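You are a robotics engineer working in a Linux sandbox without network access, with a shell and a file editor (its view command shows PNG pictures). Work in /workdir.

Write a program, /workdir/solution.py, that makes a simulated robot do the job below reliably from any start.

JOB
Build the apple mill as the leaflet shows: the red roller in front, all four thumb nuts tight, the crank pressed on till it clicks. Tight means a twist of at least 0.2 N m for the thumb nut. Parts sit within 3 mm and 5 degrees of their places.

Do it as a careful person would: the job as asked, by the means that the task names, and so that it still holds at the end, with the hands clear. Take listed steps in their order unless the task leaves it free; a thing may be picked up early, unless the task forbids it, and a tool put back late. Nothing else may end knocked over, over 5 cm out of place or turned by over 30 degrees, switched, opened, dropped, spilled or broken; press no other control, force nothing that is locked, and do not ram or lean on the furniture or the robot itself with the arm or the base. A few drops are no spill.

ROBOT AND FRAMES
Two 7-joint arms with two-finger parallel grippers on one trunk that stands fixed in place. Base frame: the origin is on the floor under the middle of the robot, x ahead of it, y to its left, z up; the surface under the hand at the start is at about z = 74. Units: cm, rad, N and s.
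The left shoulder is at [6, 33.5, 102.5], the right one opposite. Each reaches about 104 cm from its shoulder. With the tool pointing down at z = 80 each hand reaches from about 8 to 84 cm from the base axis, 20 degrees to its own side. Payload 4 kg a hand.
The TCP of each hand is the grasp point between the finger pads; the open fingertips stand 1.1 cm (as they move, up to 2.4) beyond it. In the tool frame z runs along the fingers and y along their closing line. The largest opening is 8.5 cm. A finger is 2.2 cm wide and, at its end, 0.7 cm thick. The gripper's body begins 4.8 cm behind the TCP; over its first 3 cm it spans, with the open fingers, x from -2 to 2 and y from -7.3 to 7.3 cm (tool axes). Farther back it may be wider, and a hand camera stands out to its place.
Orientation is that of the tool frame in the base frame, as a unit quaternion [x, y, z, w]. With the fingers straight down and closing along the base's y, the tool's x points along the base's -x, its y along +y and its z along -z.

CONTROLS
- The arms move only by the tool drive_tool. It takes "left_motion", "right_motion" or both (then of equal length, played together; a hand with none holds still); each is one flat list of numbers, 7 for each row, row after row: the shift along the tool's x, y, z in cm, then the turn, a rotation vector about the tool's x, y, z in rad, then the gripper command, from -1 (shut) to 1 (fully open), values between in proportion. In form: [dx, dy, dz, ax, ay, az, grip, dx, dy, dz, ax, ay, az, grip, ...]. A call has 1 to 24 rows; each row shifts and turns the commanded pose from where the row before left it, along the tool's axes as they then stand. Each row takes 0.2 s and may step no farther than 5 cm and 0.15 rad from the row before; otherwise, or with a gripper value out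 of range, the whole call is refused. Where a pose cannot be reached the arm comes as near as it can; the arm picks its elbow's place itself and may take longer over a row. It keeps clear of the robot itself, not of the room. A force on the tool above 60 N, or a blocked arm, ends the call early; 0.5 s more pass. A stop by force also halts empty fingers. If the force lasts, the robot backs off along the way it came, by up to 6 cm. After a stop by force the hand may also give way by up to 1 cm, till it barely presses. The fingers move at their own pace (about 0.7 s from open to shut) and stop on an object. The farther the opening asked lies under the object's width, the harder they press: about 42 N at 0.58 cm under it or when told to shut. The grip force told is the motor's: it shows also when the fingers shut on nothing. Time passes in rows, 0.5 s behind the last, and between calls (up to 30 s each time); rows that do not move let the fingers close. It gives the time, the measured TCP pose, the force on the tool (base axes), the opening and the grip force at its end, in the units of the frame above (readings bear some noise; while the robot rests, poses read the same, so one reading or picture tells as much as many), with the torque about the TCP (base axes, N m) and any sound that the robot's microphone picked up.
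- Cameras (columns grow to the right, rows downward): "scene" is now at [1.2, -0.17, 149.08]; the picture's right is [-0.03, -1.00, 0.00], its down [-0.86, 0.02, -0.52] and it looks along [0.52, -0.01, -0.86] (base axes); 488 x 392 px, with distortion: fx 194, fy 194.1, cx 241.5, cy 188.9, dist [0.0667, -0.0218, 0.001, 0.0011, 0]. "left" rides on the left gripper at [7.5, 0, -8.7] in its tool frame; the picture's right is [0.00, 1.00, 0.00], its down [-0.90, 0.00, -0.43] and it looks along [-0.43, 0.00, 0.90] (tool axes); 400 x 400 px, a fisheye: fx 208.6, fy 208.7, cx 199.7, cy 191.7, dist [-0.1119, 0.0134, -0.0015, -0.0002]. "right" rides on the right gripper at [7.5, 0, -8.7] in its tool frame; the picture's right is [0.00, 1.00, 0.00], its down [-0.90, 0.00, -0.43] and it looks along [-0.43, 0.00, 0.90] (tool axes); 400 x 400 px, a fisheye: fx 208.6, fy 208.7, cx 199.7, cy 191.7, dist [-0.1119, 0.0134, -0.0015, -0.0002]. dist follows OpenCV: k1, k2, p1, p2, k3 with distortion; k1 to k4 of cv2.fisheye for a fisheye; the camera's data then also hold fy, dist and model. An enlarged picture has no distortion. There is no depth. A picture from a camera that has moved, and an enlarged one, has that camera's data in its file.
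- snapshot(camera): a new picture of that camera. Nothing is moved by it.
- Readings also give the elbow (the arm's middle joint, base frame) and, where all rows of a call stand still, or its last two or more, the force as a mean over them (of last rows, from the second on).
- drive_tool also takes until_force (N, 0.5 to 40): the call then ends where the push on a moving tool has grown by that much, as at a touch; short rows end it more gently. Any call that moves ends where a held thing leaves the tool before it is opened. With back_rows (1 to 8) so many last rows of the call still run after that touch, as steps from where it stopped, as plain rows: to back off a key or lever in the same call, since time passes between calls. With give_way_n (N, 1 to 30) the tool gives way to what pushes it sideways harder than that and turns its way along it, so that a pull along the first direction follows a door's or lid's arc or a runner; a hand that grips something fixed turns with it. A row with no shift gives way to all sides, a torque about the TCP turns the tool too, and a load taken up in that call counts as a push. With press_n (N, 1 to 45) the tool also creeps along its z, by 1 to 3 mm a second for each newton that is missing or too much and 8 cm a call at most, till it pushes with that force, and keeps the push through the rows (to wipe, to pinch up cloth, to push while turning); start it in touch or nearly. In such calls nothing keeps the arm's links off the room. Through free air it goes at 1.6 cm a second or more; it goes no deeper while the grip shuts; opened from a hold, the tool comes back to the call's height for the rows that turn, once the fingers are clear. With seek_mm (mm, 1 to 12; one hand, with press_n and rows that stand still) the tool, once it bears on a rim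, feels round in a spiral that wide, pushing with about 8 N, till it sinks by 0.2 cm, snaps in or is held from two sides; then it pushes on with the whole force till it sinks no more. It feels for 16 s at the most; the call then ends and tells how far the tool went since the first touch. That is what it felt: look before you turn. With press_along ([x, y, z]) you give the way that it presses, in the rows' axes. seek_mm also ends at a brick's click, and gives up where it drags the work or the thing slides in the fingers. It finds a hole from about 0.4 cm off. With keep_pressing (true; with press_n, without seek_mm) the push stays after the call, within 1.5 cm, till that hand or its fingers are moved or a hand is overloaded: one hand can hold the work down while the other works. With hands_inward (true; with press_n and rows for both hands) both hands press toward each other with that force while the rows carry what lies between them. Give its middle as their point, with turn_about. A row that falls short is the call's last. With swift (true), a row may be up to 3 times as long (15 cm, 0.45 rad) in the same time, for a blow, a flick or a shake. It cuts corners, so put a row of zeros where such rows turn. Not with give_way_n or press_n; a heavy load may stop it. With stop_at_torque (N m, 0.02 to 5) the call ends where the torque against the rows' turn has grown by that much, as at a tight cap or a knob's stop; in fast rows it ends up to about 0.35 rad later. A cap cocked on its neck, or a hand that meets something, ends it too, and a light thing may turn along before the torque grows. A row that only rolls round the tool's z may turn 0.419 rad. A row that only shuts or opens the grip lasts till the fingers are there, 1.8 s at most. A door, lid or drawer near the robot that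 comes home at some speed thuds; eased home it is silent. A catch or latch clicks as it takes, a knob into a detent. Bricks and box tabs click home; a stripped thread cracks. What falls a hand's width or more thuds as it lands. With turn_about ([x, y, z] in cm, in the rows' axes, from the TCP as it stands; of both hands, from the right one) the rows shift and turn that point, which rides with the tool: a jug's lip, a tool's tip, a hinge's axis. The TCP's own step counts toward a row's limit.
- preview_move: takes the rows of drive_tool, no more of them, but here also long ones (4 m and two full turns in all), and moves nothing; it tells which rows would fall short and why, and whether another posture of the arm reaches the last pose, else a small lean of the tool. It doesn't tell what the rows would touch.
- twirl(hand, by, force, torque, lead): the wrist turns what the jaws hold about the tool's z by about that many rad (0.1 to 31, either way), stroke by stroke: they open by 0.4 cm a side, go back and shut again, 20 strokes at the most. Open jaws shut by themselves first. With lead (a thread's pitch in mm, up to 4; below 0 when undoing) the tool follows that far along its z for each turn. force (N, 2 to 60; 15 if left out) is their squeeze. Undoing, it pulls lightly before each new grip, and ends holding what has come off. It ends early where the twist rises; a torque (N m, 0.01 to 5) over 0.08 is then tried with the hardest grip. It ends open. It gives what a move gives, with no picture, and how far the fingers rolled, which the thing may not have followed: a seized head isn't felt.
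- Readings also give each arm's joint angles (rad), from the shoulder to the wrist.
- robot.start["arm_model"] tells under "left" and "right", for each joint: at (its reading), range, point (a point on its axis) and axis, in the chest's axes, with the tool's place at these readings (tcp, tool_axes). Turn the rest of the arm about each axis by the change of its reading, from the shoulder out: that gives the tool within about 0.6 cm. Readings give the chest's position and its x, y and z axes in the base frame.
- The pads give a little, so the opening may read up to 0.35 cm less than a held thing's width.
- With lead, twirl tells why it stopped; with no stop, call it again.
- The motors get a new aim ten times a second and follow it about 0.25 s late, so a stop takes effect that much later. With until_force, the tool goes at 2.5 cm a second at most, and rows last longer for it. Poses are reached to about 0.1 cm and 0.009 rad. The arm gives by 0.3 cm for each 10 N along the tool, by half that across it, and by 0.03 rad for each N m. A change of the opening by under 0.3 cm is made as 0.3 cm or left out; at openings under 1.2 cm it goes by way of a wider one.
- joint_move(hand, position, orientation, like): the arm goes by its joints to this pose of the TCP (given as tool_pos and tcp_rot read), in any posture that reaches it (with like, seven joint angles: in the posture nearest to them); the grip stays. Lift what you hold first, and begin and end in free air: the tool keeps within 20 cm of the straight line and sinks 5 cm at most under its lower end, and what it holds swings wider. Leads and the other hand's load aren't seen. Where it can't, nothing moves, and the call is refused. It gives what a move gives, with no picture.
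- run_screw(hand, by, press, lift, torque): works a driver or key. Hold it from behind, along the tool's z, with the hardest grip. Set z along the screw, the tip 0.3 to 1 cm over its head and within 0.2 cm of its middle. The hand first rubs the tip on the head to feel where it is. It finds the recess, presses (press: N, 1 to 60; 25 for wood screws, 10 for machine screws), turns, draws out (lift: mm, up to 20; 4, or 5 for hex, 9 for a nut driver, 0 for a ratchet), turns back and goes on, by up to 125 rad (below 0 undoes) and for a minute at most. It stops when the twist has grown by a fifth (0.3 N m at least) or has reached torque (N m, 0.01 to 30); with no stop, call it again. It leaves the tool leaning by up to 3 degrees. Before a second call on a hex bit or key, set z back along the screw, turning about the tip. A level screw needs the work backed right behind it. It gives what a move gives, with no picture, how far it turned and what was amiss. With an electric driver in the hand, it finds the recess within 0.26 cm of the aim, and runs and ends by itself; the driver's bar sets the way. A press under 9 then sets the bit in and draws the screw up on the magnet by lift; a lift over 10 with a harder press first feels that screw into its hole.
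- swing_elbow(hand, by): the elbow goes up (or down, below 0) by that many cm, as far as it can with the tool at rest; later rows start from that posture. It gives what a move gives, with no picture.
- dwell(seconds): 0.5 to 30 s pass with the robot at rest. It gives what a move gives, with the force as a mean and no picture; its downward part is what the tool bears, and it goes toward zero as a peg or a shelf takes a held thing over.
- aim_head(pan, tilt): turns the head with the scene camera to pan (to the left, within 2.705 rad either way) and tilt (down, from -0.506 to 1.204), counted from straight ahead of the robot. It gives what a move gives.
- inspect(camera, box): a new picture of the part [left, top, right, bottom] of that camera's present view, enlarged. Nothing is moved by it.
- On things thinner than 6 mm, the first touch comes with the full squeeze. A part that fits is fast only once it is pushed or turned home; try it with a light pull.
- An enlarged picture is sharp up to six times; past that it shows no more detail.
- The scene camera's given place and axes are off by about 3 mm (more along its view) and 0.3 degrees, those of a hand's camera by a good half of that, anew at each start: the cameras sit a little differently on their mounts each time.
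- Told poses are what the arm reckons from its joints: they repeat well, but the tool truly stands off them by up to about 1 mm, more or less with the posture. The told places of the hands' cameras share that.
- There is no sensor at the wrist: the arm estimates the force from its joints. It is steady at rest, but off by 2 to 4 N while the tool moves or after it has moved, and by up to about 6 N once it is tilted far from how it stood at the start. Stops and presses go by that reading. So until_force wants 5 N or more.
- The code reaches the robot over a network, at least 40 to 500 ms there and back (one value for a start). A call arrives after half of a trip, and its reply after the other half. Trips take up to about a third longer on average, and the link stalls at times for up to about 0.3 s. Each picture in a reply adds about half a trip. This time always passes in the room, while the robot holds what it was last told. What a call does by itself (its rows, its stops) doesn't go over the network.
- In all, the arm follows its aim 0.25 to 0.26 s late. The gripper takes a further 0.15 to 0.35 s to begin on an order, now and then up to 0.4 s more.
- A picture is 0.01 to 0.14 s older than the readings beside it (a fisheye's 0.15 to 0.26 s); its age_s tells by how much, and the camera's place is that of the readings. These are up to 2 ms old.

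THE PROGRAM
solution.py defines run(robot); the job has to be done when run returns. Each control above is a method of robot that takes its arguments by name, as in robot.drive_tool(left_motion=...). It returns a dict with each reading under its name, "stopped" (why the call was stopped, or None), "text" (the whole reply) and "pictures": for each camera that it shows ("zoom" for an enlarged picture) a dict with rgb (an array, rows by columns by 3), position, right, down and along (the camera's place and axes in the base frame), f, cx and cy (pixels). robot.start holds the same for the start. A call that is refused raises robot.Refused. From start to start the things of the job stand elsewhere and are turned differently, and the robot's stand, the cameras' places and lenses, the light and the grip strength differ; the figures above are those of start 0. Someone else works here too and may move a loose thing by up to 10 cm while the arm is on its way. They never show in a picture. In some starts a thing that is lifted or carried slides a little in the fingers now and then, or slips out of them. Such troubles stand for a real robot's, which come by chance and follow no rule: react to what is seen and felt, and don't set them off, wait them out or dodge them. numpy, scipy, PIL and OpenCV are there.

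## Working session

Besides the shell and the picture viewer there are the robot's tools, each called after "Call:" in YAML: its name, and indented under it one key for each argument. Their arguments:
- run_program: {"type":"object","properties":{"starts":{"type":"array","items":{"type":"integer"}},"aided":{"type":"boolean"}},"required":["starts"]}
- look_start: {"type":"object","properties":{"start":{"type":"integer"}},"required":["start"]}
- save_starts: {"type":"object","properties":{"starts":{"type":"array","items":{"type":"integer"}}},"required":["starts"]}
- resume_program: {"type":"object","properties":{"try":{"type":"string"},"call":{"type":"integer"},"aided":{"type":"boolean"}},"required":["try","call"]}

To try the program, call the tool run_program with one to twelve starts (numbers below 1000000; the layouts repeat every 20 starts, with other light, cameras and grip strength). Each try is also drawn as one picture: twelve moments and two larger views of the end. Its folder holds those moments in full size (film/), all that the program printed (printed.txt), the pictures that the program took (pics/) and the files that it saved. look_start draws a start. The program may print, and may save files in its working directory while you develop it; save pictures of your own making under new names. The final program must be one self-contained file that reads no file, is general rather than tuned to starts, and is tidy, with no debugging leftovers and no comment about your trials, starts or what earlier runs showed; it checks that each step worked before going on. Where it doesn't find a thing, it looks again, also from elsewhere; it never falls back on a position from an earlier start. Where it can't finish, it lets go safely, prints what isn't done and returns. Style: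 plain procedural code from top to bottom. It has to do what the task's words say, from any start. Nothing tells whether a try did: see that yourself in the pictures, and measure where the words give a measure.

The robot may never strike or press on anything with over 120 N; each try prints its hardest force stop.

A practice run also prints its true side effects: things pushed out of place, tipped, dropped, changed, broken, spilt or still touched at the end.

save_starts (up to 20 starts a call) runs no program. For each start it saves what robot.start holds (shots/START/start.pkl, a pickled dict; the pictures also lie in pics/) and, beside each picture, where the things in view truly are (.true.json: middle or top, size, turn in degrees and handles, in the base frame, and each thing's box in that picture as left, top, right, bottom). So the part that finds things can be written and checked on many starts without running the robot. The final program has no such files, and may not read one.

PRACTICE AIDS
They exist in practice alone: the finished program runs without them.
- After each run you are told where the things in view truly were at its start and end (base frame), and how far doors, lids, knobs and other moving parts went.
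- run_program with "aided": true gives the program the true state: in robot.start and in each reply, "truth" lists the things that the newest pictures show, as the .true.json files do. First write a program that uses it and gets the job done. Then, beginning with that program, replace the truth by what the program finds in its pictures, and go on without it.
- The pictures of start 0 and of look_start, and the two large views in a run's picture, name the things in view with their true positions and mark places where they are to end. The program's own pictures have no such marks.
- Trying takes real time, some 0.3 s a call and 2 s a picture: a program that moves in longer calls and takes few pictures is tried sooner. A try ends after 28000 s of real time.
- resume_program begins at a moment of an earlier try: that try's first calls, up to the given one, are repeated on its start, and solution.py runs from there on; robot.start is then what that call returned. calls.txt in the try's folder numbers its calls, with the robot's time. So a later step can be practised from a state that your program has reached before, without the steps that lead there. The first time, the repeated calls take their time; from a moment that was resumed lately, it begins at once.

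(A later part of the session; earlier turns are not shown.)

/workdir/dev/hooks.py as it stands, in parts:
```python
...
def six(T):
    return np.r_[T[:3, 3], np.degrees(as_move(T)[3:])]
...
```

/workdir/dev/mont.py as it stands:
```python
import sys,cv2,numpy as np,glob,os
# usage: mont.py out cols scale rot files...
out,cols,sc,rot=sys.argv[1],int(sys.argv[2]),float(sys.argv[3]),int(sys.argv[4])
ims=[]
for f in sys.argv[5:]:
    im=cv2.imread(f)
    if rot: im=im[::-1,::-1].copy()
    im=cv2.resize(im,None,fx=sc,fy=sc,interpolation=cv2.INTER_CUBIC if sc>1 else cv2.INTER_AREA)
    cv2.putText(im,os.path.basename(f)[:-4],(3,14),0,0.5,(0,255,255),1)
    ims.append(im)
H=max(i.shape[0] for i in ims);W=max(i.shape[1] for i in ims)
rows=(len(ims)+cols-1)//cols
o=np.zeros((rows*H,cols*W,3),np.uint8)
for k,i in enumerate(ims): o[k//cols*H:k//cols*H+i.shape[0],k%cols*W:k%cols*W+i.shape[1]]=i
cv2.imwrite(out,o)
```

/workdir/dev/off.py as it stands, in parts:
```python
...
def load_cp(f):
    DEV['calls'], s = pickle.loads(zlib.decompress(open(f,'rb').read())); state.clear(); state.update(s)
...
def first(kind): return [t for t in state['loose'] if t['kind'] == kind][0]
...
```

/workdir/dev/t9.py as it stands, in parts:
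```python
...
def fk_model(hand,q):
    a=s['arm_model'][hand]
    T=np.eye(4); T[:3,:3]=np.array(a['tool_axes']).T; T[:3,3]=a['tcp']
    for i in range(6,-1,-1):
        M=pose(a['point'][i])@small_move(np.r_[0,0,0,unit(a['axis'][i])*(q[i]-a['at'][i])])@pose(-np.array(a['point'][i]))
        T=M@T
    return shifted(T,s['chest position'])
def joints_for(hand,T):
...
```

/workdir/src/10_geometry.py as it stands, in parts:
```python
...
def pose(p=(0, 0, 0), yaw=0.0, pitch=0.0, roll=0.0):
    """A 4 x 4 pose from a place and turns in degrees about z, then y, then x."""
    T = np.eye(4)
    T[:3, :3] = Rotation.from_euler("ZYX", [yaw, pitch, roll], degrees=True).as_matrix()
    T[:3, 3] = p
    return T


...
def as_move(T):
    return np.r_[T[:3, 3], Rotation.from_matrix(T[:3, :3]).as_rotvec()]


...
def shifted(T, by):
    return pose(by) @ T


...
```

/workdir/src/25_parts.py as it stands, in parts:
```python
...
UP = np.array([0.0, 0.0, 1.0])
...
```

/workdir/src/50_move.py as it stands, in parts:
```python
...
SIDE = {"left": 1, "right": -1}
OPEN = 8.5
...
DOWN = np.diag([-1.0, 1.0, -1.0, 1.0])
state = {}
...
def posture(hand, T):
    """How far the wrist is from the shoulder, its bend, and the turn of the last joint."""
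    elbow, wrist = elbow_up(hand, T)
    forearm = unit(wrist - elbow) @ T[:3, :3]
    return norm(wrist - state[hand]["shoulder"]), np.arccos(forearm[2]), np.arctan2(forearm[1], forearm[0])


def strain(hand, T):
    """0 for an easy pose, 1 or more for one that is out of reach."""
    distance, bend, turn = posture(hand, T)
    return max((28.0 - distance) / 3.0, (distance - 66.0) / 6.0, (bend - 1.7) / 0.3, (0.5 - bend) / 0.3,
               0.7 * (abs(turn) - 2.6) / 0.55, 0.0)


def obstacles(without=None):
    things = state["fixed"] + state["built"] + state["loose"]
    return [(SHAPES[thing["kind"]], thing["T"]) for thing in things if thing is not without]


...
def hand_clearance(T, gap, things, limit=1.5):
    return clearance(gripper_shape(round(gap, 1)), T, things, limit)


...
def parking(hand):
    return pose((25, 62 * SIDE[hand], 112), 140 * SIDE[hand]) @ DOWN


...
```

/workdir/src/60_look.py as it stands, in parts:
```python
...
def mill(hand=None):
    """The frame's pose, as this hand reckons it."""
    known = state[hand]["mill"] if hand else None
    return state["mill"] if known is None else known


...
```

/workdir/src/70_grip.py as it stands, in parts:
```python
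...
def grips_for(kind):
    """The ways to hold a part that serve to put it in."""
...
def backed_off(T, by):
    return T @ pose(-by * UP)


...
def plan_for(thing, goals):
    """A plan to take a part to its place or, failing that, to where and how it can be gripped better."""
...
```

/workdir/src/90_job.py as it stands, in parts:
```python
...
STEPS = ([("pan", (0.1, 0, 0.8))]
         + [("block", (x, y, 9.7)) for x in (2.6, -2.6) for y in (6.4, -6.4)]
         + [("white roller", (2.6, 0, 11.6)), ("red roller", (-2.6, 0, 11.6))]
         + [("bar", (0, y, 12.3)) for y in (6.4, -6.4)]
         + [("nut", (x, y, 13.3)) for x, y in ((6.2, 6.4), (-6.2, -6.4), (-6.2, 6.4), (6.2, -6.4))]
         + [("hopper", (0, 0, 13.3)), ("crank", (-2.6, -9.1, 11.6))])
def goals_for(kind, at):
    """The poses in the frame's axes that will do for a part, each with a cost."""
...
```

```bash
cd /workdir; head -32 runs/021_start0/printed.txt | cut -c1-200; cat runs/021_start0/log.txt | cut -c1-250
```

```text
jm park dt 3.8 like [-0.98  0.07  0.    1.55  0.    1.52  1.68] got [-0.94  0.07  0.06  1.54 -0.    1.52  1.7 ] err [-0.04  0.01  0.03  0.11 -0.04 -0.12]
    still [ 0.01  0.    0.03  0.22 -0.08 -0.12] [-0.94  0.07  0.06  1.54 -0.    1.52  1.7 ] [ 1.9 -1.2  0.5]
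jm park dt 4.0 like [-0.99  0.07  0.    1.55  0.    1.52  1.68] got [-0.89  0.07  0.13  1.54 -0.02  1.52  1.71] err [-0.08 -0.04  0.   -0.01  0.36  0.12]
    still [-0.01 -0.03  0.01 -0.01  0.36 -0.13] [-0.89  0.07  0.12  1.54 -0.01  1.52  1.71] [ 4.   1.4 -0.4]
jm a dt 5.0 like [ 0.65  0.61  0.    0.84 -0.    1.7   1.44] got [0.64 0.6  0.   0.85 0.   1.69 1.46] err [ 0.05 -0.01  0.05  0.1  -0.06 -0.25]
    still [ 0.01 -0.03  0.01  0.1  -0.06 -0.1 ] [0.64 0.6  0.   0.85 0.   1.69 1.46] [ 0.9 -0.7 -0.3]
cart down dt 1.4 like [ 0.65  0.62  0.    1.14 -0.    1.38  1.44] got [ 0.63  0.61 -0.02  1.15  0.01  1.38  1.45] err [ 0.03 -0.01  0.01  0.1  -0.06 -0.25]
cart up dt 1.5 like [ 0.65  0.61  0.    0.84 -0.    1.7   1.44] got [ 0.63  0.6  -0.03  0.85  0.02  1.69  1.45] err [-0.01 -0.01 -0.02  0.1  -0.06 -0.25]
jm twist dt 10.8 like [ 0.65  0.61  0.    0.84 -0.    1.7  -2.05] got [ 0.65  0.6   0.03  0.85 -0.02  1.69 -2.02] err [ 0.   -0.01 -0.03  0.09 -0.07  0.02]
    still [ 0.   -0.02 -0.01  0.09 -0.07  0.02] [ 0.65  0.6   0.03  0.85 -0.02  1.69 -2.02] [ 2.3 -0.6  0. ]
jm short dt 1.0 like [ 0.64  0.63  0.    0.79 -0.    1.72 -2.04] got [ 0.64  0.62  0.04  0.81 -0.02  1.71 -2.01] err [ 0.   -0.01 -0.03  0.09 -0.07  0.02]
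    still [-0.01 -0.01 -0.01  0.09 -0.07  0.02] [ 0.64  0.62  0.04  0.81 -0.02  1.71 -2.01] [ 2.4  0.3 -0.8]
jm near dt 6.3 like [ 0.15 -0.1   0.    2.11 -0.    1.13 -0.15] got [ 0.15 -0.1   0.03  2.11  0.    1.13 -0.12] err [-0.03 -0.01 -0.03  0.11 -0.   -0.  ]
    still [-0.02 -0.02 -0.01  0.11 -0.11  0.11] [ 0.15 -0.1   0.03  2.11  0.    1.13 -0.12] [ 1.  -1.8 -0.5]
cart down dt 1.6 like [ 0.15  0.19  0.    2.41  0.    0.55 -0.15] got [ 0.14  0.19  0.02  2.41 -0.01  0.55 -0.1 ] err [-0.01 -0.02 -0.02  0.11 -0.11  0.11]
cart up dt 2.1 like [ 0.15 -0.17  0.    1.84 -0.    1.48 -0.15] got [ 0.14 -0.17  0.02  1.84  0.    1.48 -0.12] err [-0.07  0.01 -0.04  0.11 -0.   -0.  ]
cart side dt 1.8 like [-0.45 -0.11  0.    1.79 -0.    1.47  0.45] got [-0.04 -0.12  0.37  1.79  0.04  1.46  0.4 ] err [ 0.02  0.05  0.01  0.11 -0.11  0.11]
cart side dt 2.4 like [ 0.66 -0.02  0.    1.71 -0.    1.46 -0.66] got [ 0.32 -0.02 -0.31  1.71 -0.01  1.46 -0.63] err [-0.04 -0.06  0.    0.11 -0.11 -0.  ]
cart side dt 1.9 like [ 0.71  0.49  0.    1.03 -0.    1.62 -0.71] got [ 0.53  0.51 -0.33  1.03  0.15  1.62 -0.81] err [ 0.02 -0.06  0.05  0.11 -0.23 -0.  ]
cart park dt 3.9 like [-0.99  0.07  0.    1.55  0.    1.52  1.68] got [-0.53  0.07  0.52  1.55 -0.04  1.52  1.74] err [-0.08  0.04  0.03 -0.08  0.22  0.12]
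cart near dt 2.7 like [ 0.15 -0.1   0.    2.11 -0.    1.13 -0.15] got [-0.71 -0.12 -0.74  2.09 -0.08  1.14  0.01] err [-0.08 -0.1   0.05 -0.34  0.   -0.  ]
cart side dt 2.5 like [ 0.71  0.49  0.    1.03 -0.    1.62 -0.71] got [ 0.32  0.6  -0.81  1.03  0.42  1.67 -0.99] err [-0.01 -0.03  0.12 -0.11  0.   -0.11]
jm same dt 3.0 like [ 0.71  0.49  0.    1.03 -0.    1.62 -0.71] got [ 0.69  0.49 -0.01  1.04  0.    1.61 -0.7 ] err [-0.01  0.03 -0.04  0.23 -0.23 -0.  ]
    still [-0.01  0.06  0.    0.11 -0.23 -0.  ] [ 0.69  0.49 -0.01  1.04  0.    1.61 -0.7 ] [ 3.2  1.1 -1.1]
jm tilt dt 3.5 like [ 1.02  0.43  0.    1.33  0.53  1.39 -1.64] got [ 1.03  0.42  0.03  1.34  0.52  1.38 -1.62] err [-0.02 -0.06 -0.01  0.06  0.12 -0.1 ]
    still [-0.01 -0.05 -0.02  0.06  0.12 -0.1 ] [ 1.03  0.42  0.03  1.34  0.52  1.38 -1.62] [ 2.5 -1.  -1.3]
REFUSED across [1.08 1.11 0.   0.11 0.34 2.37 0.68] it found no way there; nothing moved
jm park dt 10.5 like [-0.99  0.07  0.    1.55  0.    1.52  1.68] got [-0.97  0.08  0.02  1.54  0.    1.52  1.69] err [ 0.04 -0.02  0.05 -0.03 -0.25  0.12]
    still [ 0.06 -0.02  0.05 -0.03 -0.25  0.12] [-0.97  0.08  0.02  1.54  0.    1.52  1.69] [1.5 0.7 0.6]
jm far across dt 6.2 like [ 1.15  0.71  0.    0.71 -0.    1.72  0.42] got [ 1.13  0.7  -0.03  0.73  0.02  1.71  0.42] err [-0.02 -0.05 -0.01  0.08 -0.08  0.  ]
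    still [-0.05 -0.02 -0.04  0.08 -0.08  0.  ] [ 1.13  0.7  -0.03  0.73  0.02  1.71  0.42] [ 2.3 -0.9  2.1]
jm near dt 3.6 like [ 0.72 -0.05  0.    1.79  0.26  1.63  0.84] got [ 0.73 -0.06  0.04  1.8   0.27  1.62  0.86] err [-0.04  0.   -0.07 -0.11  0.38 -0.15]cat: runs/021_start0/log.txt: No such file or directory
```

```bash
cd /workdir; grep -n -v "^\[[0-9|]*\]  *drive_tool | TOUCH" runs/020_start5/log.txt | sed -n '/CHECKPOINT block/,$p' | tail -40 | cut -c1-200; cat dev/t8.py
```

```text
68:[120|232] plan block right  [ -0.62   0.     4.11   0.   165.     0.  ] 4.0 -2.1
69:[126|247] look block [0.73 0.6  0.49 0.32] [-0.08 -0.08 -0.03  0.   -0.   -0.89]
70:[129|255] gripped 1.59 1.6 [ 0.06  0.01 -0.04  0.02 -0.01 -0.1 ]
71:[133|260]    wide 0.74 0.81 [-0.08  0.    0.28  0.14 -1.18 -0.5 ]
72:[133|260] held 0.81 [-0.  0.  0. -0.  0.  0.] frame 0.78 171 [ 0.02  0.03 -0.  ] 0.01 TRUE [0.09 0.03 0.15] yaw 90.0 tilt 1
73:[133|260] off [ 0.2   0.06 -0.19 -0.28 -0.87  0.66]
74:[138|264]    wide 0.83 0.83 [ 0.    0.    0.01  0.03 -0.17 -0.04]
75:[138|264] held 0.83 [ 0.01  0.    0.    0.02 -0.21 -0.05] frame 0.89 165 [ 0.    0.04 -0.  ] 0.01 TRUE [0.2  0.09 0.13] yaw 89.0 tilt 2
76:[138|264] off [-0.07  0.04  0.02  0.17 -0.05 -0.38]
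77:[141|269]     drive_tool | stopped in row 6 (right hand): TOUCH
78:[141|269] down [-0.06  0.04  1.16  0.1   0.07  0.18] [-0.3 -1.3  1.5]
79:[142|274]     drive_tool | the right tool went since the first touch: [-0.2, -0.04, -1.24] / stopped in row 2 (right hand): it sank and bears again, or is held from two sides; the commanded pose is
80:[142|274] seek [ 0.24  0.01 -0.09 -0.6  -0.85  0.21] [-1.4  0.   1.1]
81:[146|278] placed block [0.86 0.55 0.37 0.4 ] [-0.01 -0.02 -0.01] [-0.18 -0.95 -0.22] TRUE [-0.05  0.09  0.03] yaw 90.0 tilt 0
82:[146|278] CHECKPOINT block
83:[146|278] plan block left aside [  -0.     -0.      3.04 -156.25  -89.37   -0.  ] 5.247425571708014 -1.3
84:[149|292] MISHAP the arm found no way
85:[149|292] plan block left aside [  -0.     -0.      3.04 -156.25  -89.37   -0.  ] 5.247425571708014 -1.8
86:[151|301] MISHAP the arm found no way
87:[151|301] plan block left aside [  -0.     -0.      3.04 -156.25  -89.37   -0.  ] 5.247425571708014 -1.8
88:[153|310] MISHAP the arm found no way
89:[153|310] plan block left aside [  -0.     -0.      3.04 -156.25  -89.37   -0.  ] 5.247425571708014 -1.8
90:[155|320] MISHAP the arm found no way
91:[155|320] plan block left aside [  -0.     -0.      3.04 -156.25  -89.37   -0.  ] 5.247425571708014 -1.8
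92:[157|329] MISHAP the arm found no way
93:[157|329] plan block left aside [  -0.     -0.      3.04 -156.25  -89.37   -0.  ] 5.247425571708014 -1.8
94:[159|338] MISHAP the arm found no way
95:[159|338] plan block left aside [  -0.     -0.      3.04 -156.25  -89.37   -0.  ] 5.247425571708014 -1.8
96:[161|347] MISHAP the arm found no way
97:[161|347] plan block left aside [  -0.     -0.      3.04 -156.25  -89.37   -0.  ] 5.247425571708014 -1.8
98:[163|356] MISHAP the arm found no way
99:[163|356] plan block left aside [  -0.     -0.      3.04 -156.25  -89.37   -0.  ] 5.247425571708014 -1.8
100:[165|365] MISHAP the arm found no way
101:[165|365] plan block left aside [  -0.     -0.      3.04 -156.25  -89.37   -0.  ] 5.247425571708014 -1.8
102:[167|374] MISHAP the arm found no way
103:[167|374] plan block left aside [  -0.     -0.      3.04 -156.25  -89.37   -0.  ] 5.247425571708014 -1.8
104:[169|383] MISHAP the arm found no way
105:[169|383] plan block left aside [  -0.     -0.      3.04 -156.25  -89.37   -0.  ] 5.247425571708014 -1.8
106:[171|392] MISHAP the arm found no way
107:[171|392] GAVE UP block
exec(open('/workdir/dev/off.py').read())
import time
load_cp('/workdir/runs/016_start1/cp_175_block.bin')
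th=first('block'); t=time.time()
p=plan_for(th,goals_for(*STEPS[4])); print(time.time()-t, p and (p['hand'],p['aside'],p['width'],p['wide'],p['cost'],six(th['T']@p['T']),six(p['goal'])))
for g in grips_for('crank'): print(g['T'][:3,3], g['T'][:3,2], g['T'][:3,1])
state['built']=[dict(kind=k,T=mill()@pose(at)) for k,at in STEPS[:14]]
th=first('crank'); state['loose']=[th]
for busy in SIDE:
    state['busy']=busy; t=time.time()
    p=plan_for(th,goals_for(*STEPS[14])); print(time.time()-t, p and (p['hand'],p['aside'],p['width'],p['wide'],p['cost'],(th['T']@p['T'])[:3,2],six(p['goal']),(p['goal']@p['T'])[:3,2]))
at=STEPS[14][1]; handle=mill()@pose(at,pitch=90)@grip((7.4,-3.0,0),0,-45,1.9,roll=90)['T']; print(handle, strain('right',handle), strain('left',handle),hand_clearance(handle,7.0,obstacles()+[(SHAPES['crank'],mill()@pose(at,pitch=90))],5))
```

```bash
cd /workdir; cat > dev/t10.py <<'E'
exec(open('/workdir/dev/off.py').read())
import time
load_cp('/workdir/runs/020_start5/cp_146_block.bin')
th=first('block'); print(six(th['T']), six(inv(mill())@th['T']), six(mill()))
for t in state['fixed']+state['loose']: print(t['kind'],six(inv(mill())@t['T']))
goals=goals_for(*STEPS[4])
p=plan_for(th,goals); hand=p['hand']
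above=backed_off(th['T']@p['T'],8); print(hand,six(above),posture(hand,above),hand_clearance(above,OPEN,obstacles()))
for h in np.arange(0,36,3): print(h,np.array(posture(hand,shifted(above,h*UP))),hand_clearance(shifted(above,h*UP),OPEN,obstacles(),4))
for g in grips_for('block'):
    pick=th['T']@g['T']; print(g['width'],np.array([strain(h,backed_off(pick,b)) for h in SIDE for b in (0,8)]),np.array([hand_clearance(backed_off(pick,b),g['width']+1,obstacles(th),2) for b in (0,3,7)]))
E
python3 dev/t10.py
```

```text
[ 60.49  -2.05  74.03  -0.    -0.   120.46] [ 11.39   9.93   0.     0.01  -0.   120.33] [ 49.12 -12.01  74.02  -0.    -0.     0.13]
frame [ 0.  0.  0.  0. -0. -0.]
leaflet [17.04 21.86  0.02 -0.04 -0.    2.49]
rack [-0.95 22.46 -0.03 -0.    0.01 -0.2 ]
red roller [-4.85 22.46  3.07  0.    0.   -0.1 ]
white roller [ 2.95 22.44  3.07 -0.    0.01 -0.2 ]
hopper [ 11.92 -37.78   0.02   0.     0.01  84.91]
crank [  -7.8   -46.82    1.32    4.08    0.67 -161.33]
bar [ 12.69 -19.14   0.03   0.    -0.   167.27]
bar [-16.09   7.14  -0.     0.01   0.    74.58]
block [ 11.39   9.93   0.     0.01  -0.   120.33]
nut [ -1.28 -20.3    0.     0.     0.    -0.12]
nut [-11.89 -26.74  -0.     0.     0.    -0.13]
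nut [ -3.97 -27.2    0.03   0.     0.    -0.12]
nut [-18.23 -13.28   0.03   0.     0.    -0.13]
left [ 60.49  -2.05  85.06   0.   180.    -0.  ] (np.float64(66.46651949928801), np.float64(1.2758016106178722), np.float64(-2.438367573525679)) 1.5
0 [66.47  1.28 -2.44] 2.560843471655227
3 [67.14  1.34 -2.45] 2.749026685908258
6 [67.95  1.42 -2.45] 3.7108598732616525
9 [68.87  1.5  -2.46] 4
12 [69.91  1.59 -2.47] 4
15 [71.07  1.69 -2.49] 4
18 [72.32  1.82 -2.51] 4
21 [73.68  1.97 -2.54] 4
24 [75.14  2.01 -2.54] 4
27 [76.68  2.05 -2.54] 4
30 [78.31  2.08 -2.54] 4
33 [80.02  2.12 -2.54] 4
1.6 [0.   0.11 0.   0.  ] [-1.75 -0.79  0.95]
1.6 [0. 0. 0. 0.] [-0.63  0.28  1.73]
1.6 [1.19 1.67 0.   0.  ] [-1.01 -0.08  1.22]
1.6 [0.28 0.26 0.   0.  ] [-1.75 -0.79  0.95]
1.6 [1.19 1.67 0.   0.  ] [-1.01 -0.08  1.22]
1.6 [0.2  0.17 0.   0.  ] [-0.63  0.28  1.73]
2.4 [0.   0.11 0.   0.  ] [-0.02  1.12  2.  ]
2.4 [0. 0. 0. 0.] [-1.2   0.09  0.72]
2.4 [0.59 0.95 1.01 1.52] [0.07 0.87 1.94]
2.4 [0.   0.11 0.5  0.52] [-1.17  1.02  2.  ]
2.4 [0.59 0.95 1.01 1.52] [0.24 2.   2.  ]
2.4 [0.   0.   0.27 0.33] [-1.18  0.1   0.72]
```

```bash
cd /workdir; cat >> dev/t9.py <<'E'
print('deviation of in-place resets')
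h='right'
for T in (parking(h),pose((50,0,90),30)@DOWN,pose((35,-25,85),200,20)@DOWN,pose((60,-10,90),100,-30)@DOWN,pose((30,-40,88),150)@DOWN,pose((45,10,90),150)@DOWN):
    q0=joints_for(h,T); T=fk_model(h,q0); out=[]
    q=q0.copy()
    for j3 in np.arange(0.1,1.61,0.1):
        r=least_squares(lambda x:as_move(inv(T)@fk_model(h,np.insert(x,2,j3)))*[1,1,1,30,30,30],np.delete(q,2))
        q=np.insert(r.x,2,j3)
        if round(j3,1) in (0.4,0.8,1.2,1.6): out.append((round(r.cost,2),(fk_model(h,(q+q0)/2)-T)[:3,3].round(1).tolist(),round(q[6]-q0[6],2)))
    print(q0,out)
E
python3 dev/t9.py | tail -7
```

```text
deviation of in-place resets
[-0.99  0.07  0.    1.55  0.    1.52  1.68] [(np.float64(0.0), [-0.0, -0.0, -0.0], np.float64(0.03)), (np.float64(0.0), [-0.0, -0.1, -0.1], np.float64(0.07)), (np.float64(0.0), [-0.0, -0.2, -0.5], np.float64(0.13)), (np.float64(0.0), [-0.3, -0.7, -2.1], np.float64(0.33))]
[0.65 0.7  0.   1.33 0.   1.12 3.01] [(np.float64(0.0), [-0.2, -0.2, -0.4], np.float64(0.21)), (np.float64(0.0), [-0.8, -1.1, -1.6], np.float64(0.42)), (np.float64(0.0), [-1.7, -3.1, -3.7], np.float64(0.61)), (np.float64(0.0), [-2.8, -6.6, -6.1], np.float64(0.77))]
[ 0.25  0.21  0.    2.58 -1.55  0.03  1.64] [(np.float64(0.0), [-0.1, -0.0, -0.1], np.float64(0.02)), (np.float64(0.0), [-0.3, -0.1, -0.5], np.float64(0.04)), (np.float64(0.0), [-0.8, -0.3, -1.5], np.float64(0.06)), (np.float64(0.0), [-2.4, -0.6, -3.8], np.float64(0.1))]
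[ 0.15  0.79  0.    1.3  -0.58  1.15 -1.27] [(np.float64(0.0), [-0.3, -0.1, -0.5], np.float64(0.16)), (np.float64(0.0), [-1.0, -0.7, -1.8], np.float64(0.29)), (np.float64(0.0), [-1.9, -2.1, -3.9], np.float64(0.37)), (np.float64(0.0), [-2.2, -4.4, -6.1], np.float64(0.37))]
[-0.27  0.14  0.    2.36 -0.    0.64 -0.26] [(np.float64(0.0), [-0.1, -0.0, -0.1], np.float64(0.11)), (np.float64(0.0), [-0.3, -0.0, -0.3], np.float64(0.25)), (np.float64(0.0), [-0.9, 0.1, -0.9], np.float64(0.46)), (np.float64(0.0), [-3.7, 0.7, -2.5], np.float64(0.89))]
[ 0.84  0.77  0.    1.19 -0.    1.19 -1.37] [(np.float64(0.0), [-0.2, -0.3, -0.4], np.float64(0.2)), (np.float64(0.0), [-0.5, -1.2, -1.7], np.float64(0.39)), (np.float64(0.0), [-0.9, -3.3, -3.7], np.float64(0.57)), (np.float64(0.0), [-1.1, -6.6, -6.0], np.float64(0.69))]
```

```bash
cd /workdir; grep -n "plan nut" runs/020_start8/log.txt | head -3; awk '/plan nut/{c++} c>=1' runs/020_start8/log.txt | head -40 | cut -c1-330; echo; for s in 1 6 7 9 3; do grep -A3 -E "^\[[0-9|]*\] down" runs/020_start$s/log.txt | grep -B3 -m4 "twirl" | grep -E "down|seek|twirl" | cut -c1-200; done
```

```text
135:[230|422] plan nut right  [  0.    0.    2.9   0.  180.    0. ] 5.05 -3.0
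146:[295|564] plan nut right  [  0.    0.    2.9   0.  180.    0. ] 5.05 -3.0
173:[345|722] plan nut right  [  0.    0.    2.9   0.  180.    0. ] 5.05 -2.3
[230|422] plan nut right  [  0.    0.    2.9   0.  180.    0. ] 5.05 -3.0
[234|437] look nut [0.66 0.66 0.28 0.14] [ 0.11  0.03 -0.06  0.    0.    0.  ]
[237|444] gripped 2.69 2.65 [ 0.07  0.01 -0.03  0.11  0.11  0.24]
[241|450]    wide 0.9 0.89 [-0.03  0.01  0.07 -0.13 -1.   -0.05]
[241|450] held 0.9 [ 0.    0.02  0.01 -0.08 -0.52 -0.01] frame 0.93 67 [-0.04  0.01 -0.  ] 0.01 TRUE [-0.12  0.01 -0.02] yaw -85.0 tilt 0
[241|450] off [ 0.1  -0.06 -0.1   0.08 -0.31  0.09]
[244|454]     drive_tool | stopped in row 6 (right hand): TOUCH
[244|454] down [ 0.06 -0.01  0.61 -0.04  0.27  0.09] [ 2.7  3.7 -3. ]
[245|480]     twirl | fingers rolled: 5.411 / strokes: 2 / stopped: the grip shut on nothing
[247|481] placed nut [0.28 0.27 0.23] [-0.01  0.01  0.27] [-0.21  0.06 -0.  ] TRUE [-1.4  -0.75 -0.21] yaw -166.0 tilt 180
[247|481] MISHAP the nut is not to be seen in its place
[295|564] plan nut right  [  0.    0.    2.9   0.  180.    0. ] 5.05 -3.0
[299|576] look nut [0.72 0.72 0.33 0.17] [ 0.13  0.05 -0.06 -0.    0.   -0.  ]
[302|582] gripped 2.56 2.65 [-0.05 -0.02 -0.05 -0.    0.23  0.12]
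[307|589]    wide 0.81 0.82 [-0.08  0.02  0.07 -0.34 -0.72  0.01]
[307|589] held 0.81 [-0.04  0.02  0.   -0.11 -0.28  0.01] frame 0.71 90 [-0.01 -0.06  0.  ] 0.01 TRUE [-0.12 -0.03  0.08] yaw 27.0 tilt 1
[307|589] off [ 0.1   0.09  0.01  0.1  -0.29  0.07]
[311|594]     drive_tool | stopped in row 7 (right hand): TOUCH
[311|594] down [ 0.07 -0.07  1.19 -0.13 -0.06 -0.04] [0.5 1.4 1.3]
[312|608]     drive_tool | the right tool went since the first touch: [0.04, 0.09, -0.49] / stopped in row 2 (right hand): it sank and bears again, or is held from two sides; the commanded pose is now the measured one
[312|608] seek [ 0.15  0.1   0.69  1.48 -0.98 -0.51] [0.5 1.1 3. ]
[313|620]     twirl | fingers rolled: 0.192 / strokes: 2 / stopped: the twist at the wrist rose to the torque asked for
[315|621] placed nut [0.85 0.23 0.85] [0.04 0.   0.64] [0.05 0.28 0.  ] TRUE [-0.05 -0.04  0.02] yaw 5.0 tilt 0
[317|634]     twirl | fingers rolled: 0.035 / strokes: 2 / stopped: the twist at the wrist rose to the torque asked for
[319|635] placed nut [0.88 0.27 0.88] [ 0.03 -0.02  0.64] [-0.13  0.28 -0.  ] TRUE [-0.04 -0.02  0.02] yaw 3.0 tilt 0
[321|648]     twirl | fingers rolled: 0.017 / strokes: 2 / stopped: the twist at the wrist rose to the torque asked for
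[323|649] placed nut [0.89 0.26 0.89] [ 0.05 -0.01  0.63] [-0.09  0.31 -0.  ] TRUE [-0.06 -0.02  0.03] yaw 2.0 tilt 0
[325|662]     twirl | fingers rolled: 0.017 / strokes: 2 / stopped: the twist at the wrist rose to the torque asked for
[327|662] placed nut [0.87 0.86 0.87] [ 0.03 -0.01  0.59] [-0.11  0.18 -0.  ] TRUE [-0.04 -0.02  0.07] yaw 0.0 tilt 0
[329|676]     twirl | fingers rolled: 0.035 / strokes: 2 / stopped: the twist at the wrist rose to the torque asked for
[331|676] placed nut [0.88 0.32 0.87] [ 0.03 -0.03  0.63] [-0.07  0.33 -0.  ] TRUE [-0.04 -0.    0.03] yaw -1.0 tilt 0
[333|690]     twirl | fingers rolled: 0.017 / strokes: 2 / stopped: the twist at the wrist rose to the torque asked for
[335|691] placed nut [0.89 0.2  0.89] [ 0.05 -0.02  0.66] [0.08 0.38 0.  ] TRUE [-0.07 -0.02  0.  ] yaw -3.0 tilt 0
[337|704]     twirl | fingers rolled: 0.017 / strokes: 2 / stopped: the twist at the wrist rose to the torque asked for
[339|705] placed nut [0.84 0.21 0.85] [ 0.03 -0.02  0.63] [0.12 0.27 0.  ] TRUE [-0.05 -0.01  0.03] yaw -5.0 tilt 0
[341|718]     twirl | fingers rolled: 0.017 / strokes: 2 / stopped: the twist at the wrist rose to the torque asked for
[343|719] placed nut [0.87 0.24 0.87] [ 0.03 -0.02  0.63] [-0.01  0.34  0.  ] TRUE [-0.04 -0.01  0.03] yaw -6.0 tilt 0
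[344|720] MISHAP the nut did not come tight
[345|722] plan nut right  [  0.    0.    2.9   0.  180.    0. ] 5.05 -2.3
[348|727] look nut [0.7] [ 0.07  0.05 -0.01 -0.01  0.    0.  ]

[288|544] down [ 0.03  0.08  0.58 -0.05 -0.05 -0.15] [ 2.4 -0.2  0.8]
[289|604]     twirl | fingers rolled: 13.788 / strokes: 5
[293|665]     twirl | fingers rolled: 12.566 / strokes: 5
[314|773] down [ 0.07 -0.03  0.62 -0.03 -0.17 -0.16] [ 1.5 -0.9  0.1]
[315|839]     twirl | fingers rolled: 14.486 / strokes: 6
[321|904]     twirl | fingers rolled: 12.566 / strokes: 5
[280|518] down [ 0.07 -0.    0.61  0.19  0.14  0.02] [ 0.8 -0.4 -0.8]
[281|580]     twirl | fingers rolled: 13.614 / strokes: 5
[285|642]     twirl | fingers rolled: 12.566 / strokes: 5
[308|756] down [ 0.06  0.03  0.62 -0.14  0.01 -0.07] [ 1.9 -1.7  0.2]
[309|819]     twirl | fingers rolled: 15.01 / strokes: 6
[313|882]     twirl | fingers rolled: 12.566 / strokes: 5
[256|480] down [-0.05  0.02  0.31 -0.05 -0.16  0.  ] [ 0.4 -0.4  2. ]
[257|547]     twirl | fingers rolled: 17.977 / strokes: 6
[261|608]     twirl | fingers rolled: 12.915 / strokes: 5
[284|701] down [ 0.02  0.    0.66  0.04 -0.09  0.08] [2.3 0.8 0.1]
[285|767]     twirl | fingers rolled: 16.406 / strokes: 6
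[291|830]     twirl | fingers rolled: 12.566 / strokes: 5
[270|537] down [-0.    0.01  0.59 -0.12 -0.25 -0.06] [-0.6  0.4  2.7]
[271|597]     twirl | fingers rolled: 12.915 / strokes: 5
[275|659]     twirl | fingers rolled: 12.566 / strokes: 5
[304|795] down [0.01 0.03 0.63 0.52 0.16 0.22] [-0.3 -1.6  1.2]
[305|861]     twirl | fingers rolled: 17.977 / strokes: 6
[309|926]     twirl | fingers rolled: 13.439 / strokes: 5
[294|555] down [ 0.06 -0.01  0.57  0.35  0.11 -0.06] [ 2.5 -0.1  1.7]
[295|618]     twirl | fingers rolled: 8.378 / strokes: 9
[299|681]     twirl | fingers rolled: 7.313 / strokes: 7
[337|959] down [ 0.01 -0.02  0.62  0.15  0.28  0.01] [-0.2 -1.6  1. ]
[338|1026]     twirl | fingers rolled: 17.802 / strokes: 6
[342|1101]     twirl | fingers rolled: 15.708 / strokes: 6
```

```bash
cd /workdir; sed -n 243,246p runs/020_start8/calls.txt; cat > solution.py <<'E'
import numpy as np, cv2
def shot(robot,name):
    r=robot.inspect(camera='right',box=[130,130,270,270])
    cv2.imwrite(name+'.jpg',r['pictures']['zoom']['rgb'][::-1,::-1,::-1])
def tell(r):
    print(r['t'],r['right_tool_pos'],r['right_finger_gap'],r['right_ft_force'],r['right_joint angles'],[l for l in r['text'].split('\n') if not l.startswith(('left','right','chest','head','truth','t:'))])
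    tr=r.get('truth')
    if tr:
        tr=tr['things'] if isinstance(tr,dict) else tr
        print('   ',[(t['centre'],t['yaw'],t['tilt']) for t in tr if 'nut' in t['name'] and t['centre'][2]>80])
def run(robot):
    tell(robot.start)
    shot(robot,'a0')
    for i in range(4):
        r=robot.twirl(hand='right',by=2.7,force=20.0,torque=0.35,lead=1.0); tell(r)
        shot(robot,'a%d'%(i+1))
        tell(robot.snapshot(camera='right'))
E
```

```text
243 452.5 s drive_tool
244 454.4 s drive_tool
245 479.8 s twirl
246 480.6 s drive_tool
```

Call:
resume_program:
  try: "020_start8"
  call: 244
  aided: true

```text
start 8: the program crashed; ended at 463 s after 4 calls; force stops 0; side effects: ml nut3 is still touched; picture: runs/022_start8/film.png
truly, at the start (base frame, cm): pulp pan middle [54.2, 40.8, 76.5], turned 104.0 degrees; bearing block middle [34.8, -1.9, 75.3], turned 55.0 degrees; bearing block middle [41.3, 7.9, 75.3], turned -50.0 degrees; bearing block middle [43.0, 2.2, 75.3], turned -122.0 degrees; bearing block middle [33.9, 29.1, 75.3], turned -132.0 degrees; drive roller middle [49.1, 14.2, 77.1], turned -180.0 degrees; idle roller middle [56.9, 15.5, 77.1], turned 0.0 degrees; clamp bar middle [39.9, -11.8, 75.0], turned -144.0 degrees; clamp bar middle [68.3, -20.7, 75.0], turned -87.0 degrees; apple hopper middle [59.2, -36.2, 78.8], turned 108.0 degrees; thumb nut middle [34.6, -21.6, 74.8], turned -89.0 degrees; thumb nut middle [38.1, -26.9, 74.8], turned 28.0 degrees; thumb nut middle [49.3, -23.3, 74.8], turned -104.0 degrees; thumb nut middle [43.8, -28.0, 74.8], turned -85.0 degrees; mill crank middle [41.6, -36.5, 75.1], turned -157.0 degrees
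truly, at the end (base frame, cm): pulp pan middle [51.8, -7.0, 77.3], turned -90.0 degrees; bearing block middle [56.6, -13.3, 85.0], turned 90.0 degrees; bearing block middle [56.6, -0.6, 85.0], turned -90.0 degrees; bearing block middle [51.4, -0.6, 85.0], turned -91.0 degrees; bearing block middle [51.4, -13.4, 85.0], turned -90.0 degrees; drive roller middle [51.4, -8.4, 85.6], turned 0.0 degrees; idle roller middle [56.6, -7.0, 85.6], turned 0.0 degrees; clamp bar middle [54.1, -13.4, 87.4], turned -90.0 degrees; clamp bar middle [54.1, -0.6, 87.4], turned -90.0 degrees; apple hopper middle [59.2, -36.2, 78.8], turned 108.0 degrees; thumb nut middle [34.6, -21.6, 74.8], turned -89.0 degrees; thumb nut middle [38.1, -26.9, 74.8], turned 28.0 degrees; thumb nut middle [49.3, -23.3, 74.8], turned -104.0 degrees; thumb nut middle [59.1, -2.6, 88.3], turned 43.0 degrees; mill crank middle [41.6, -36.5, 75.1], turned -157.0 degrees; mill leaflet middle [79.2, 7.4, 87.3], turned -86.0 degrees
454.4 [60.2, -0.56, 90.86] 2.69 [2.7, 3.7, -3.0] [0.367, 0.944, -0.459, 0.878, 0.365, 1.4, 2.417] ["stopped in row 6 (right hand): the force on the tool changed by as much as was asked; the commanded pose now lies on the row's line, as far along as the tool got"]
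    [([60.2, -0.6, 88.8], -84.0, 0)]
463.1 [59.95, -0.5, 91.26] 4.06 [1.8, 1.3, 1.1] [0.55, 0.888, 0.037, 0.901, -0.038, 1.367, -0.08] ['fingers rolled: 2.705', 'strokes: 2']
    [([59.1, -2.6, 88.3], 43.0, 72)]
Traceback (most recent call last):
  File "solution.py", line 17, in run
    tell(robot.snapshot(camera='right'))
    ~~~~^^^^^^^^^^^^^^^^^^^^^^^^^^^^^^^^
  File "solution.py", line 6, in tell
    print(r['t'],r['right_tool_pos'],r['right_finger_gap'],r['right_ft_force'],r['right_joint angles'],[l for l in r['text'].split('\n') if not l.startswith(('left','right','chest','head','truth','t:'))])
          ~^^^^^
KeyError: 't'
```

```bash
cd /workdir; ls runs/022_start8 runs/022_start8/film; cat runs/022_start8/calls.txt | tail -5; python3 dev/mont.py /tmp/m.jpg 2 1.4 0 runs/022_start8/a0.jpg runs/022_start8/a1.jpg
```

```text
runs/022_start8:
a0.jpg
a1.jpg
calls.txt
film
film.png
pics
printed.txt
solution.py

runs/022_start8/film:
00_0s.png
01_42s.png
02_62s.png
03_86s.png
04_112s.png
05_144s.png
06_169s.png
07_212s.png
08_266s.png
09_330s.png
10_390s.png
11_463s.png
244 454.4 s drive_tool
245 454.5 s inspect
246 463.1 s twirl
247 463.1 s inspect
248 463.3 s snapshot
```

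View /tmp/m.jpg

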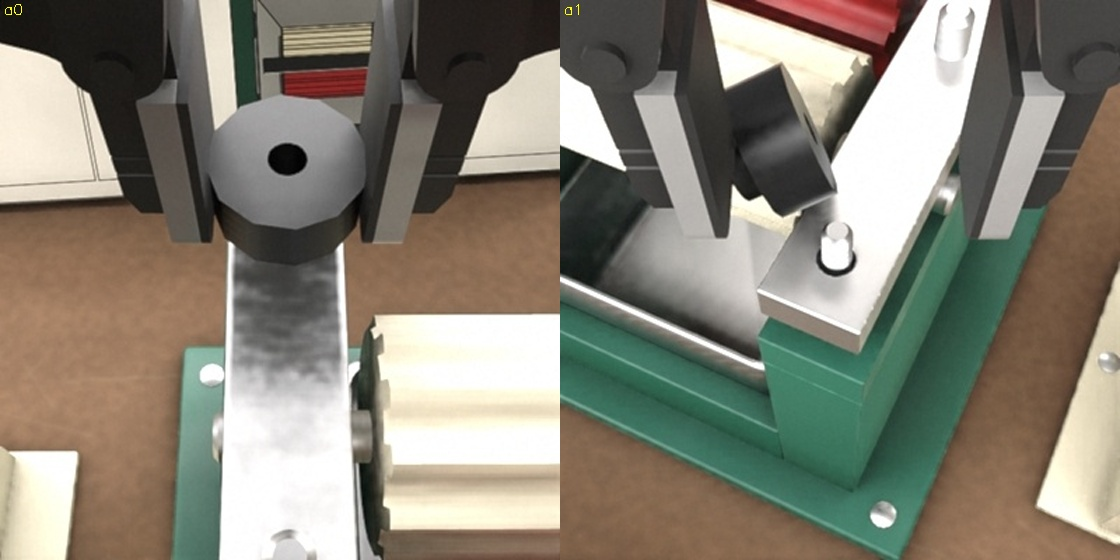

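```bash
cd /workdir; cat > solution.py <<'E'
import numpy as np, cv2
def shot(robot,name):
    r=robot.inspect(camera='right',box=[130,130,270,270])
    cv2.imwrite(name+'.jpg',r['pictures']['zoom']['rgb'][::-1,::-1,::-1])
    truth(r)
def truth(r):
    tr=r.get('truth')
    if tr:
        tr=tr['things'] if isinstance(tr,dict) else tr
        print('   ',[(t['centre'],t['yaw'],t['tilt']) for t in tr if 'nut' in t['name'] and t['centre'][2]>80])
def tell(n,r):
    print(n,r['t'],r['right_tool_pos'],r['right_finger_gap'],r['right_ft_force'],r['right_ft_torque'],r['right_joint angles'],[l[:60] for l in r['text'].split('\n') if not l.startswith(('left','right','chest','head','truth','t:'))])
def run(robot):
    tell('start',robot.start)
    tell('press',robot.drive_tool(right_motion=[0,0,0,0,0,0,-1]*2,press_n=8.0))
    for i in range(4):
        tell('roll',robot.drive_tool(right_motion=[0,0,0,0,0,0.1,-1]*10,press_n=8.0))
        shot(robot,'a%d'%i)
    tell('relax',robot.drive_tool(right_motion=[0,0,-0.1,0,0,0,-1]*2+[0,0,0,0,0,0,-1]*3))
    for i in range(3):
        tell('pull',robot.drive_tool(right_motion=[0,0,-0.1,0,0,0,-1]*2+[0,0,0,0,0,0,-1]*3))
        shot(robot,'b%d'%i)
E
```

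```text
(no output)
```

Call:
resume_program:
  try: "020_start8"
  call: 244
  aided: true

```text
start 8: the program ran to its end; ended at 473 s after 16 calls; force stops 0; side effects: ml nut3 is still touched; picture: runs/023_start8/film.png
truly, at the start (base frame, cm): pulp pan middle [54.2, 40.8, 76.5], turned 104.0 degrees; bearing block middle [34.8, -1.9, 75.3], turned 55.0 degrees; bearing block middle [41.3, 7.9, 75.3], turned -50.0 degrees; bearing block middle [43.0, 2.2, 75.3], turned -122.0 degrees; bearing block middle [33.9, 29.1, 75.3], turned -132.0 degrees; drive roller middle [49.1, 14.2, 77.1], turned -180.0 degrees; idle roller middle [56.9, 15.5, 77.1], turned 0.0 degrees; clamp bar middle [39.9, -11.8, 75.0], turned -144.0 degrees; clamp bar middle [68.3, -20.7, 75.0], turned -87.0 degrees; apple hopper middle [59.2, -36.2, 78.8], turned 108.0 degrees; thumb nut middle [34.6, -21.6, 74.8], turned -89.0 degrees; thumb nut middle [38.1, -26.9, 74.8], turned 28.0 degrees; thumb nut middle [49.3, -23.3, 74.8], turned -104.0 degrees; thumb nut middle [43.8, -28.0, 74.8], turned -85.0 degrees; mill crank middle [41.6, -36.5, 75.1], turned -157.0 degrees
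truly, at the end (base frame, cm): pulp pan middle [51.8, -7.0, 77.3], turned -90.0 degrees; bearing block middle [56.6, -13.3, 85.0], turned 90.0 degrees; bearing block middle [56.6, -0.6, 85.0], turned -90.0 degrees; bearing block middle [51.4, -0.6, 85.0], turned -91.0 degrees; bearing block middle [51.4, -13.4, 85.0], turned -90.0 degrees; drive roller middle [51.4, -8.4, 85.6], turned 0.0 degrees; idle roller middle [56.6, -7.0, 85.6], turned 0.0 degrees; clamp bar middle [54.1, -13.4, 87.4], turned -90.0 degrees; clamp bar middle [54.1, -0.6, 87.4], turned -90.0 degrees; apple hopper middle [59.2, -36.2, 78.8], turned 108.0 degrees; thumb nut middle [34.6, -21.6, 74.8], turned -89.0 degrees; thumb nut middle [38.1, -26.9, 74.8], turned 28.0 degrees; thumb nut middle [49.3, -23.3, 74.8], turned -104.0 degrees; thumb nut middle [60.2, -0.6, 88.7], turned 48.0 degrees; mill crank middle [41.6, -36.5, 75.1], turned -157.0 degrees; mill leaflet middle [79.2, 7.4, 87.3], turned -86.0 degrees
start 454.4 [60.2, -0.56, 90.86] 2.69 [2.7, 3.7, -3.0] [-0.12, 0.06, 0.07] [0.367, 0.944, -0.459, 0.878, 0.365, 1.4, 2.417] ['stopped in row 6 (right hand): the force on the tool changed']
press 455.4 [60.19, -0.55, 90.86] 2.69 [1.1, 1.3, 7.7] [-0.19, 0.12, 0.06] [0.367, 0.941, -0.459, 0.885, 0.367, 1.393, 2.414] []
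roll 458.0 [60.19, -0.53, 90.84] 2.69 [0.2, -0.1, 7.3] [0.05, -0.12, 0.07] [0.436, 0.908, -0.258, 0.906, 0.204, 1.353, 1.501] []
    [([60.2, -0.6, 88.7], -141.0, 0)]
roll 460.7 [60.23, -0.52, 90.82] 2.69 [-1.1, 0.5, 6.7] [-0.11, -0.3, 0.12] [0.517, 0.895, -0.052, 0.904, 0.04, 1.349, 0.583] []
    [([60.2, -0.6, 88.7], 162.0, 0)]
roll 463.5 [60.23, -0.56, 90.8] 2.69 [2.0, 0.4, 8.1] [-0.09, -0.05, 0.09] [0.595, 0.888, 0.154, 0.92, -0.127, 1.344, -0.33] []
    [([60.2, -0.6, 88.7], 105.0, 0)]
roll 466.2 [60.22, -0.6, 90.78] 2.69 [-1.1, 0.6, 6.1] [-0.14, -0.16, 0.0] [0.674, 0.894, 0.356, 0.934, -0.29, 1.353, -1.239] []
    [([60.2, -0.6, 88.7], 48.0, 0)]
relax 467.9 [60.22, -0.6, 90.78] 2.69 [-0.1, 1.1, 4.4] [-0.14, -0.19, -0.03] [0.674, 0.897, 0.356, 0.929, -0.288, 1.358, -1.243] []
pull 469.6 [60.22, -0.6, 90.78] 2.69 [0.9, 1.3, 1.6] [-0.08, -0.21, -0.02] [0.674, 0.897, 0.356, 0.929, -0.288, 1.358, -1.243] []
    [([60.2, -0.6, 88.7], 48.0, 0)]
pull 471.3 [60.22, -0.6, 90.78] 2.69 [1.8, 1.5, 1.0] [-0.08, -0.26, -0.06] [0.674, 0.897, 0.356, 0.929, -0.288, 1.358, -1.243] []
    [([60.2, -0.6, 88.7], 48.0, 0)]
pull 473.1 [60.22, -0.6, 90.78] 2.69 [3.8, 2.3, -2.7] [-0.09, -0.3, -0.04] [0.675, 0.897, 0.356, 0.929, -0.288, 1.36, -1.244] []
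    [([60.2, -0.6, 88.7], 48.0, 0)]
```

```bash
cd /workdir; python3 - <<'E'
s=open('solution.py').read()
s=s[:s.index('def run')]+'''
def run(robot):
    tell('start',robot.start)
    tell('press',robot.drive_tool(right_motion=[0,0,0,0,0,0,-1]*2,press_n=8.0))
    tell('still',robot.drive_tool(right_motion=[0,0,0,0,0,0,-1]*3))
    for i in range(4):
        tell('pull',robot.drive_tool(right_motion=[0,0,-0.1,0,0,0,-1]*2+[0,0,0,0,0,0,-1]*3))
    shot(robot,'a')
    tell('down',robot.drive_tool(right_motion=[0,0,0.1,0,0,0,-1]*8,until_force=7.0))
    tell('roll',robot.drive_tool(right_motion=[0,0,0,0,0,0.2,-1]*20,press_n=8.0))
    tell('still',robot.drive_tool(right_motion=[0,0,0,0,0,0,-1]*3))
    for i in range(6):
        tell('pull',robot.drive_tool(right_motion=[0,0,-0.1,0,0,0,-1]*2+[0,0,0,0,0,0,-1]*3))
    shot(robot,'b')
    tell('press',robot.drive_tool(right_motion=[0,0,0,0,0,0,-1]*2,press_n=3.0))
    for i in range(2):
        tell('twirl',robot.twirl(hand='right',by=5.0,force=20.0,torque=0.35,lead=1.0))
        shot(robot,'c%d'%i)
'''
open('solution.py','w').write(s)
E
```

```text
(no output)
```

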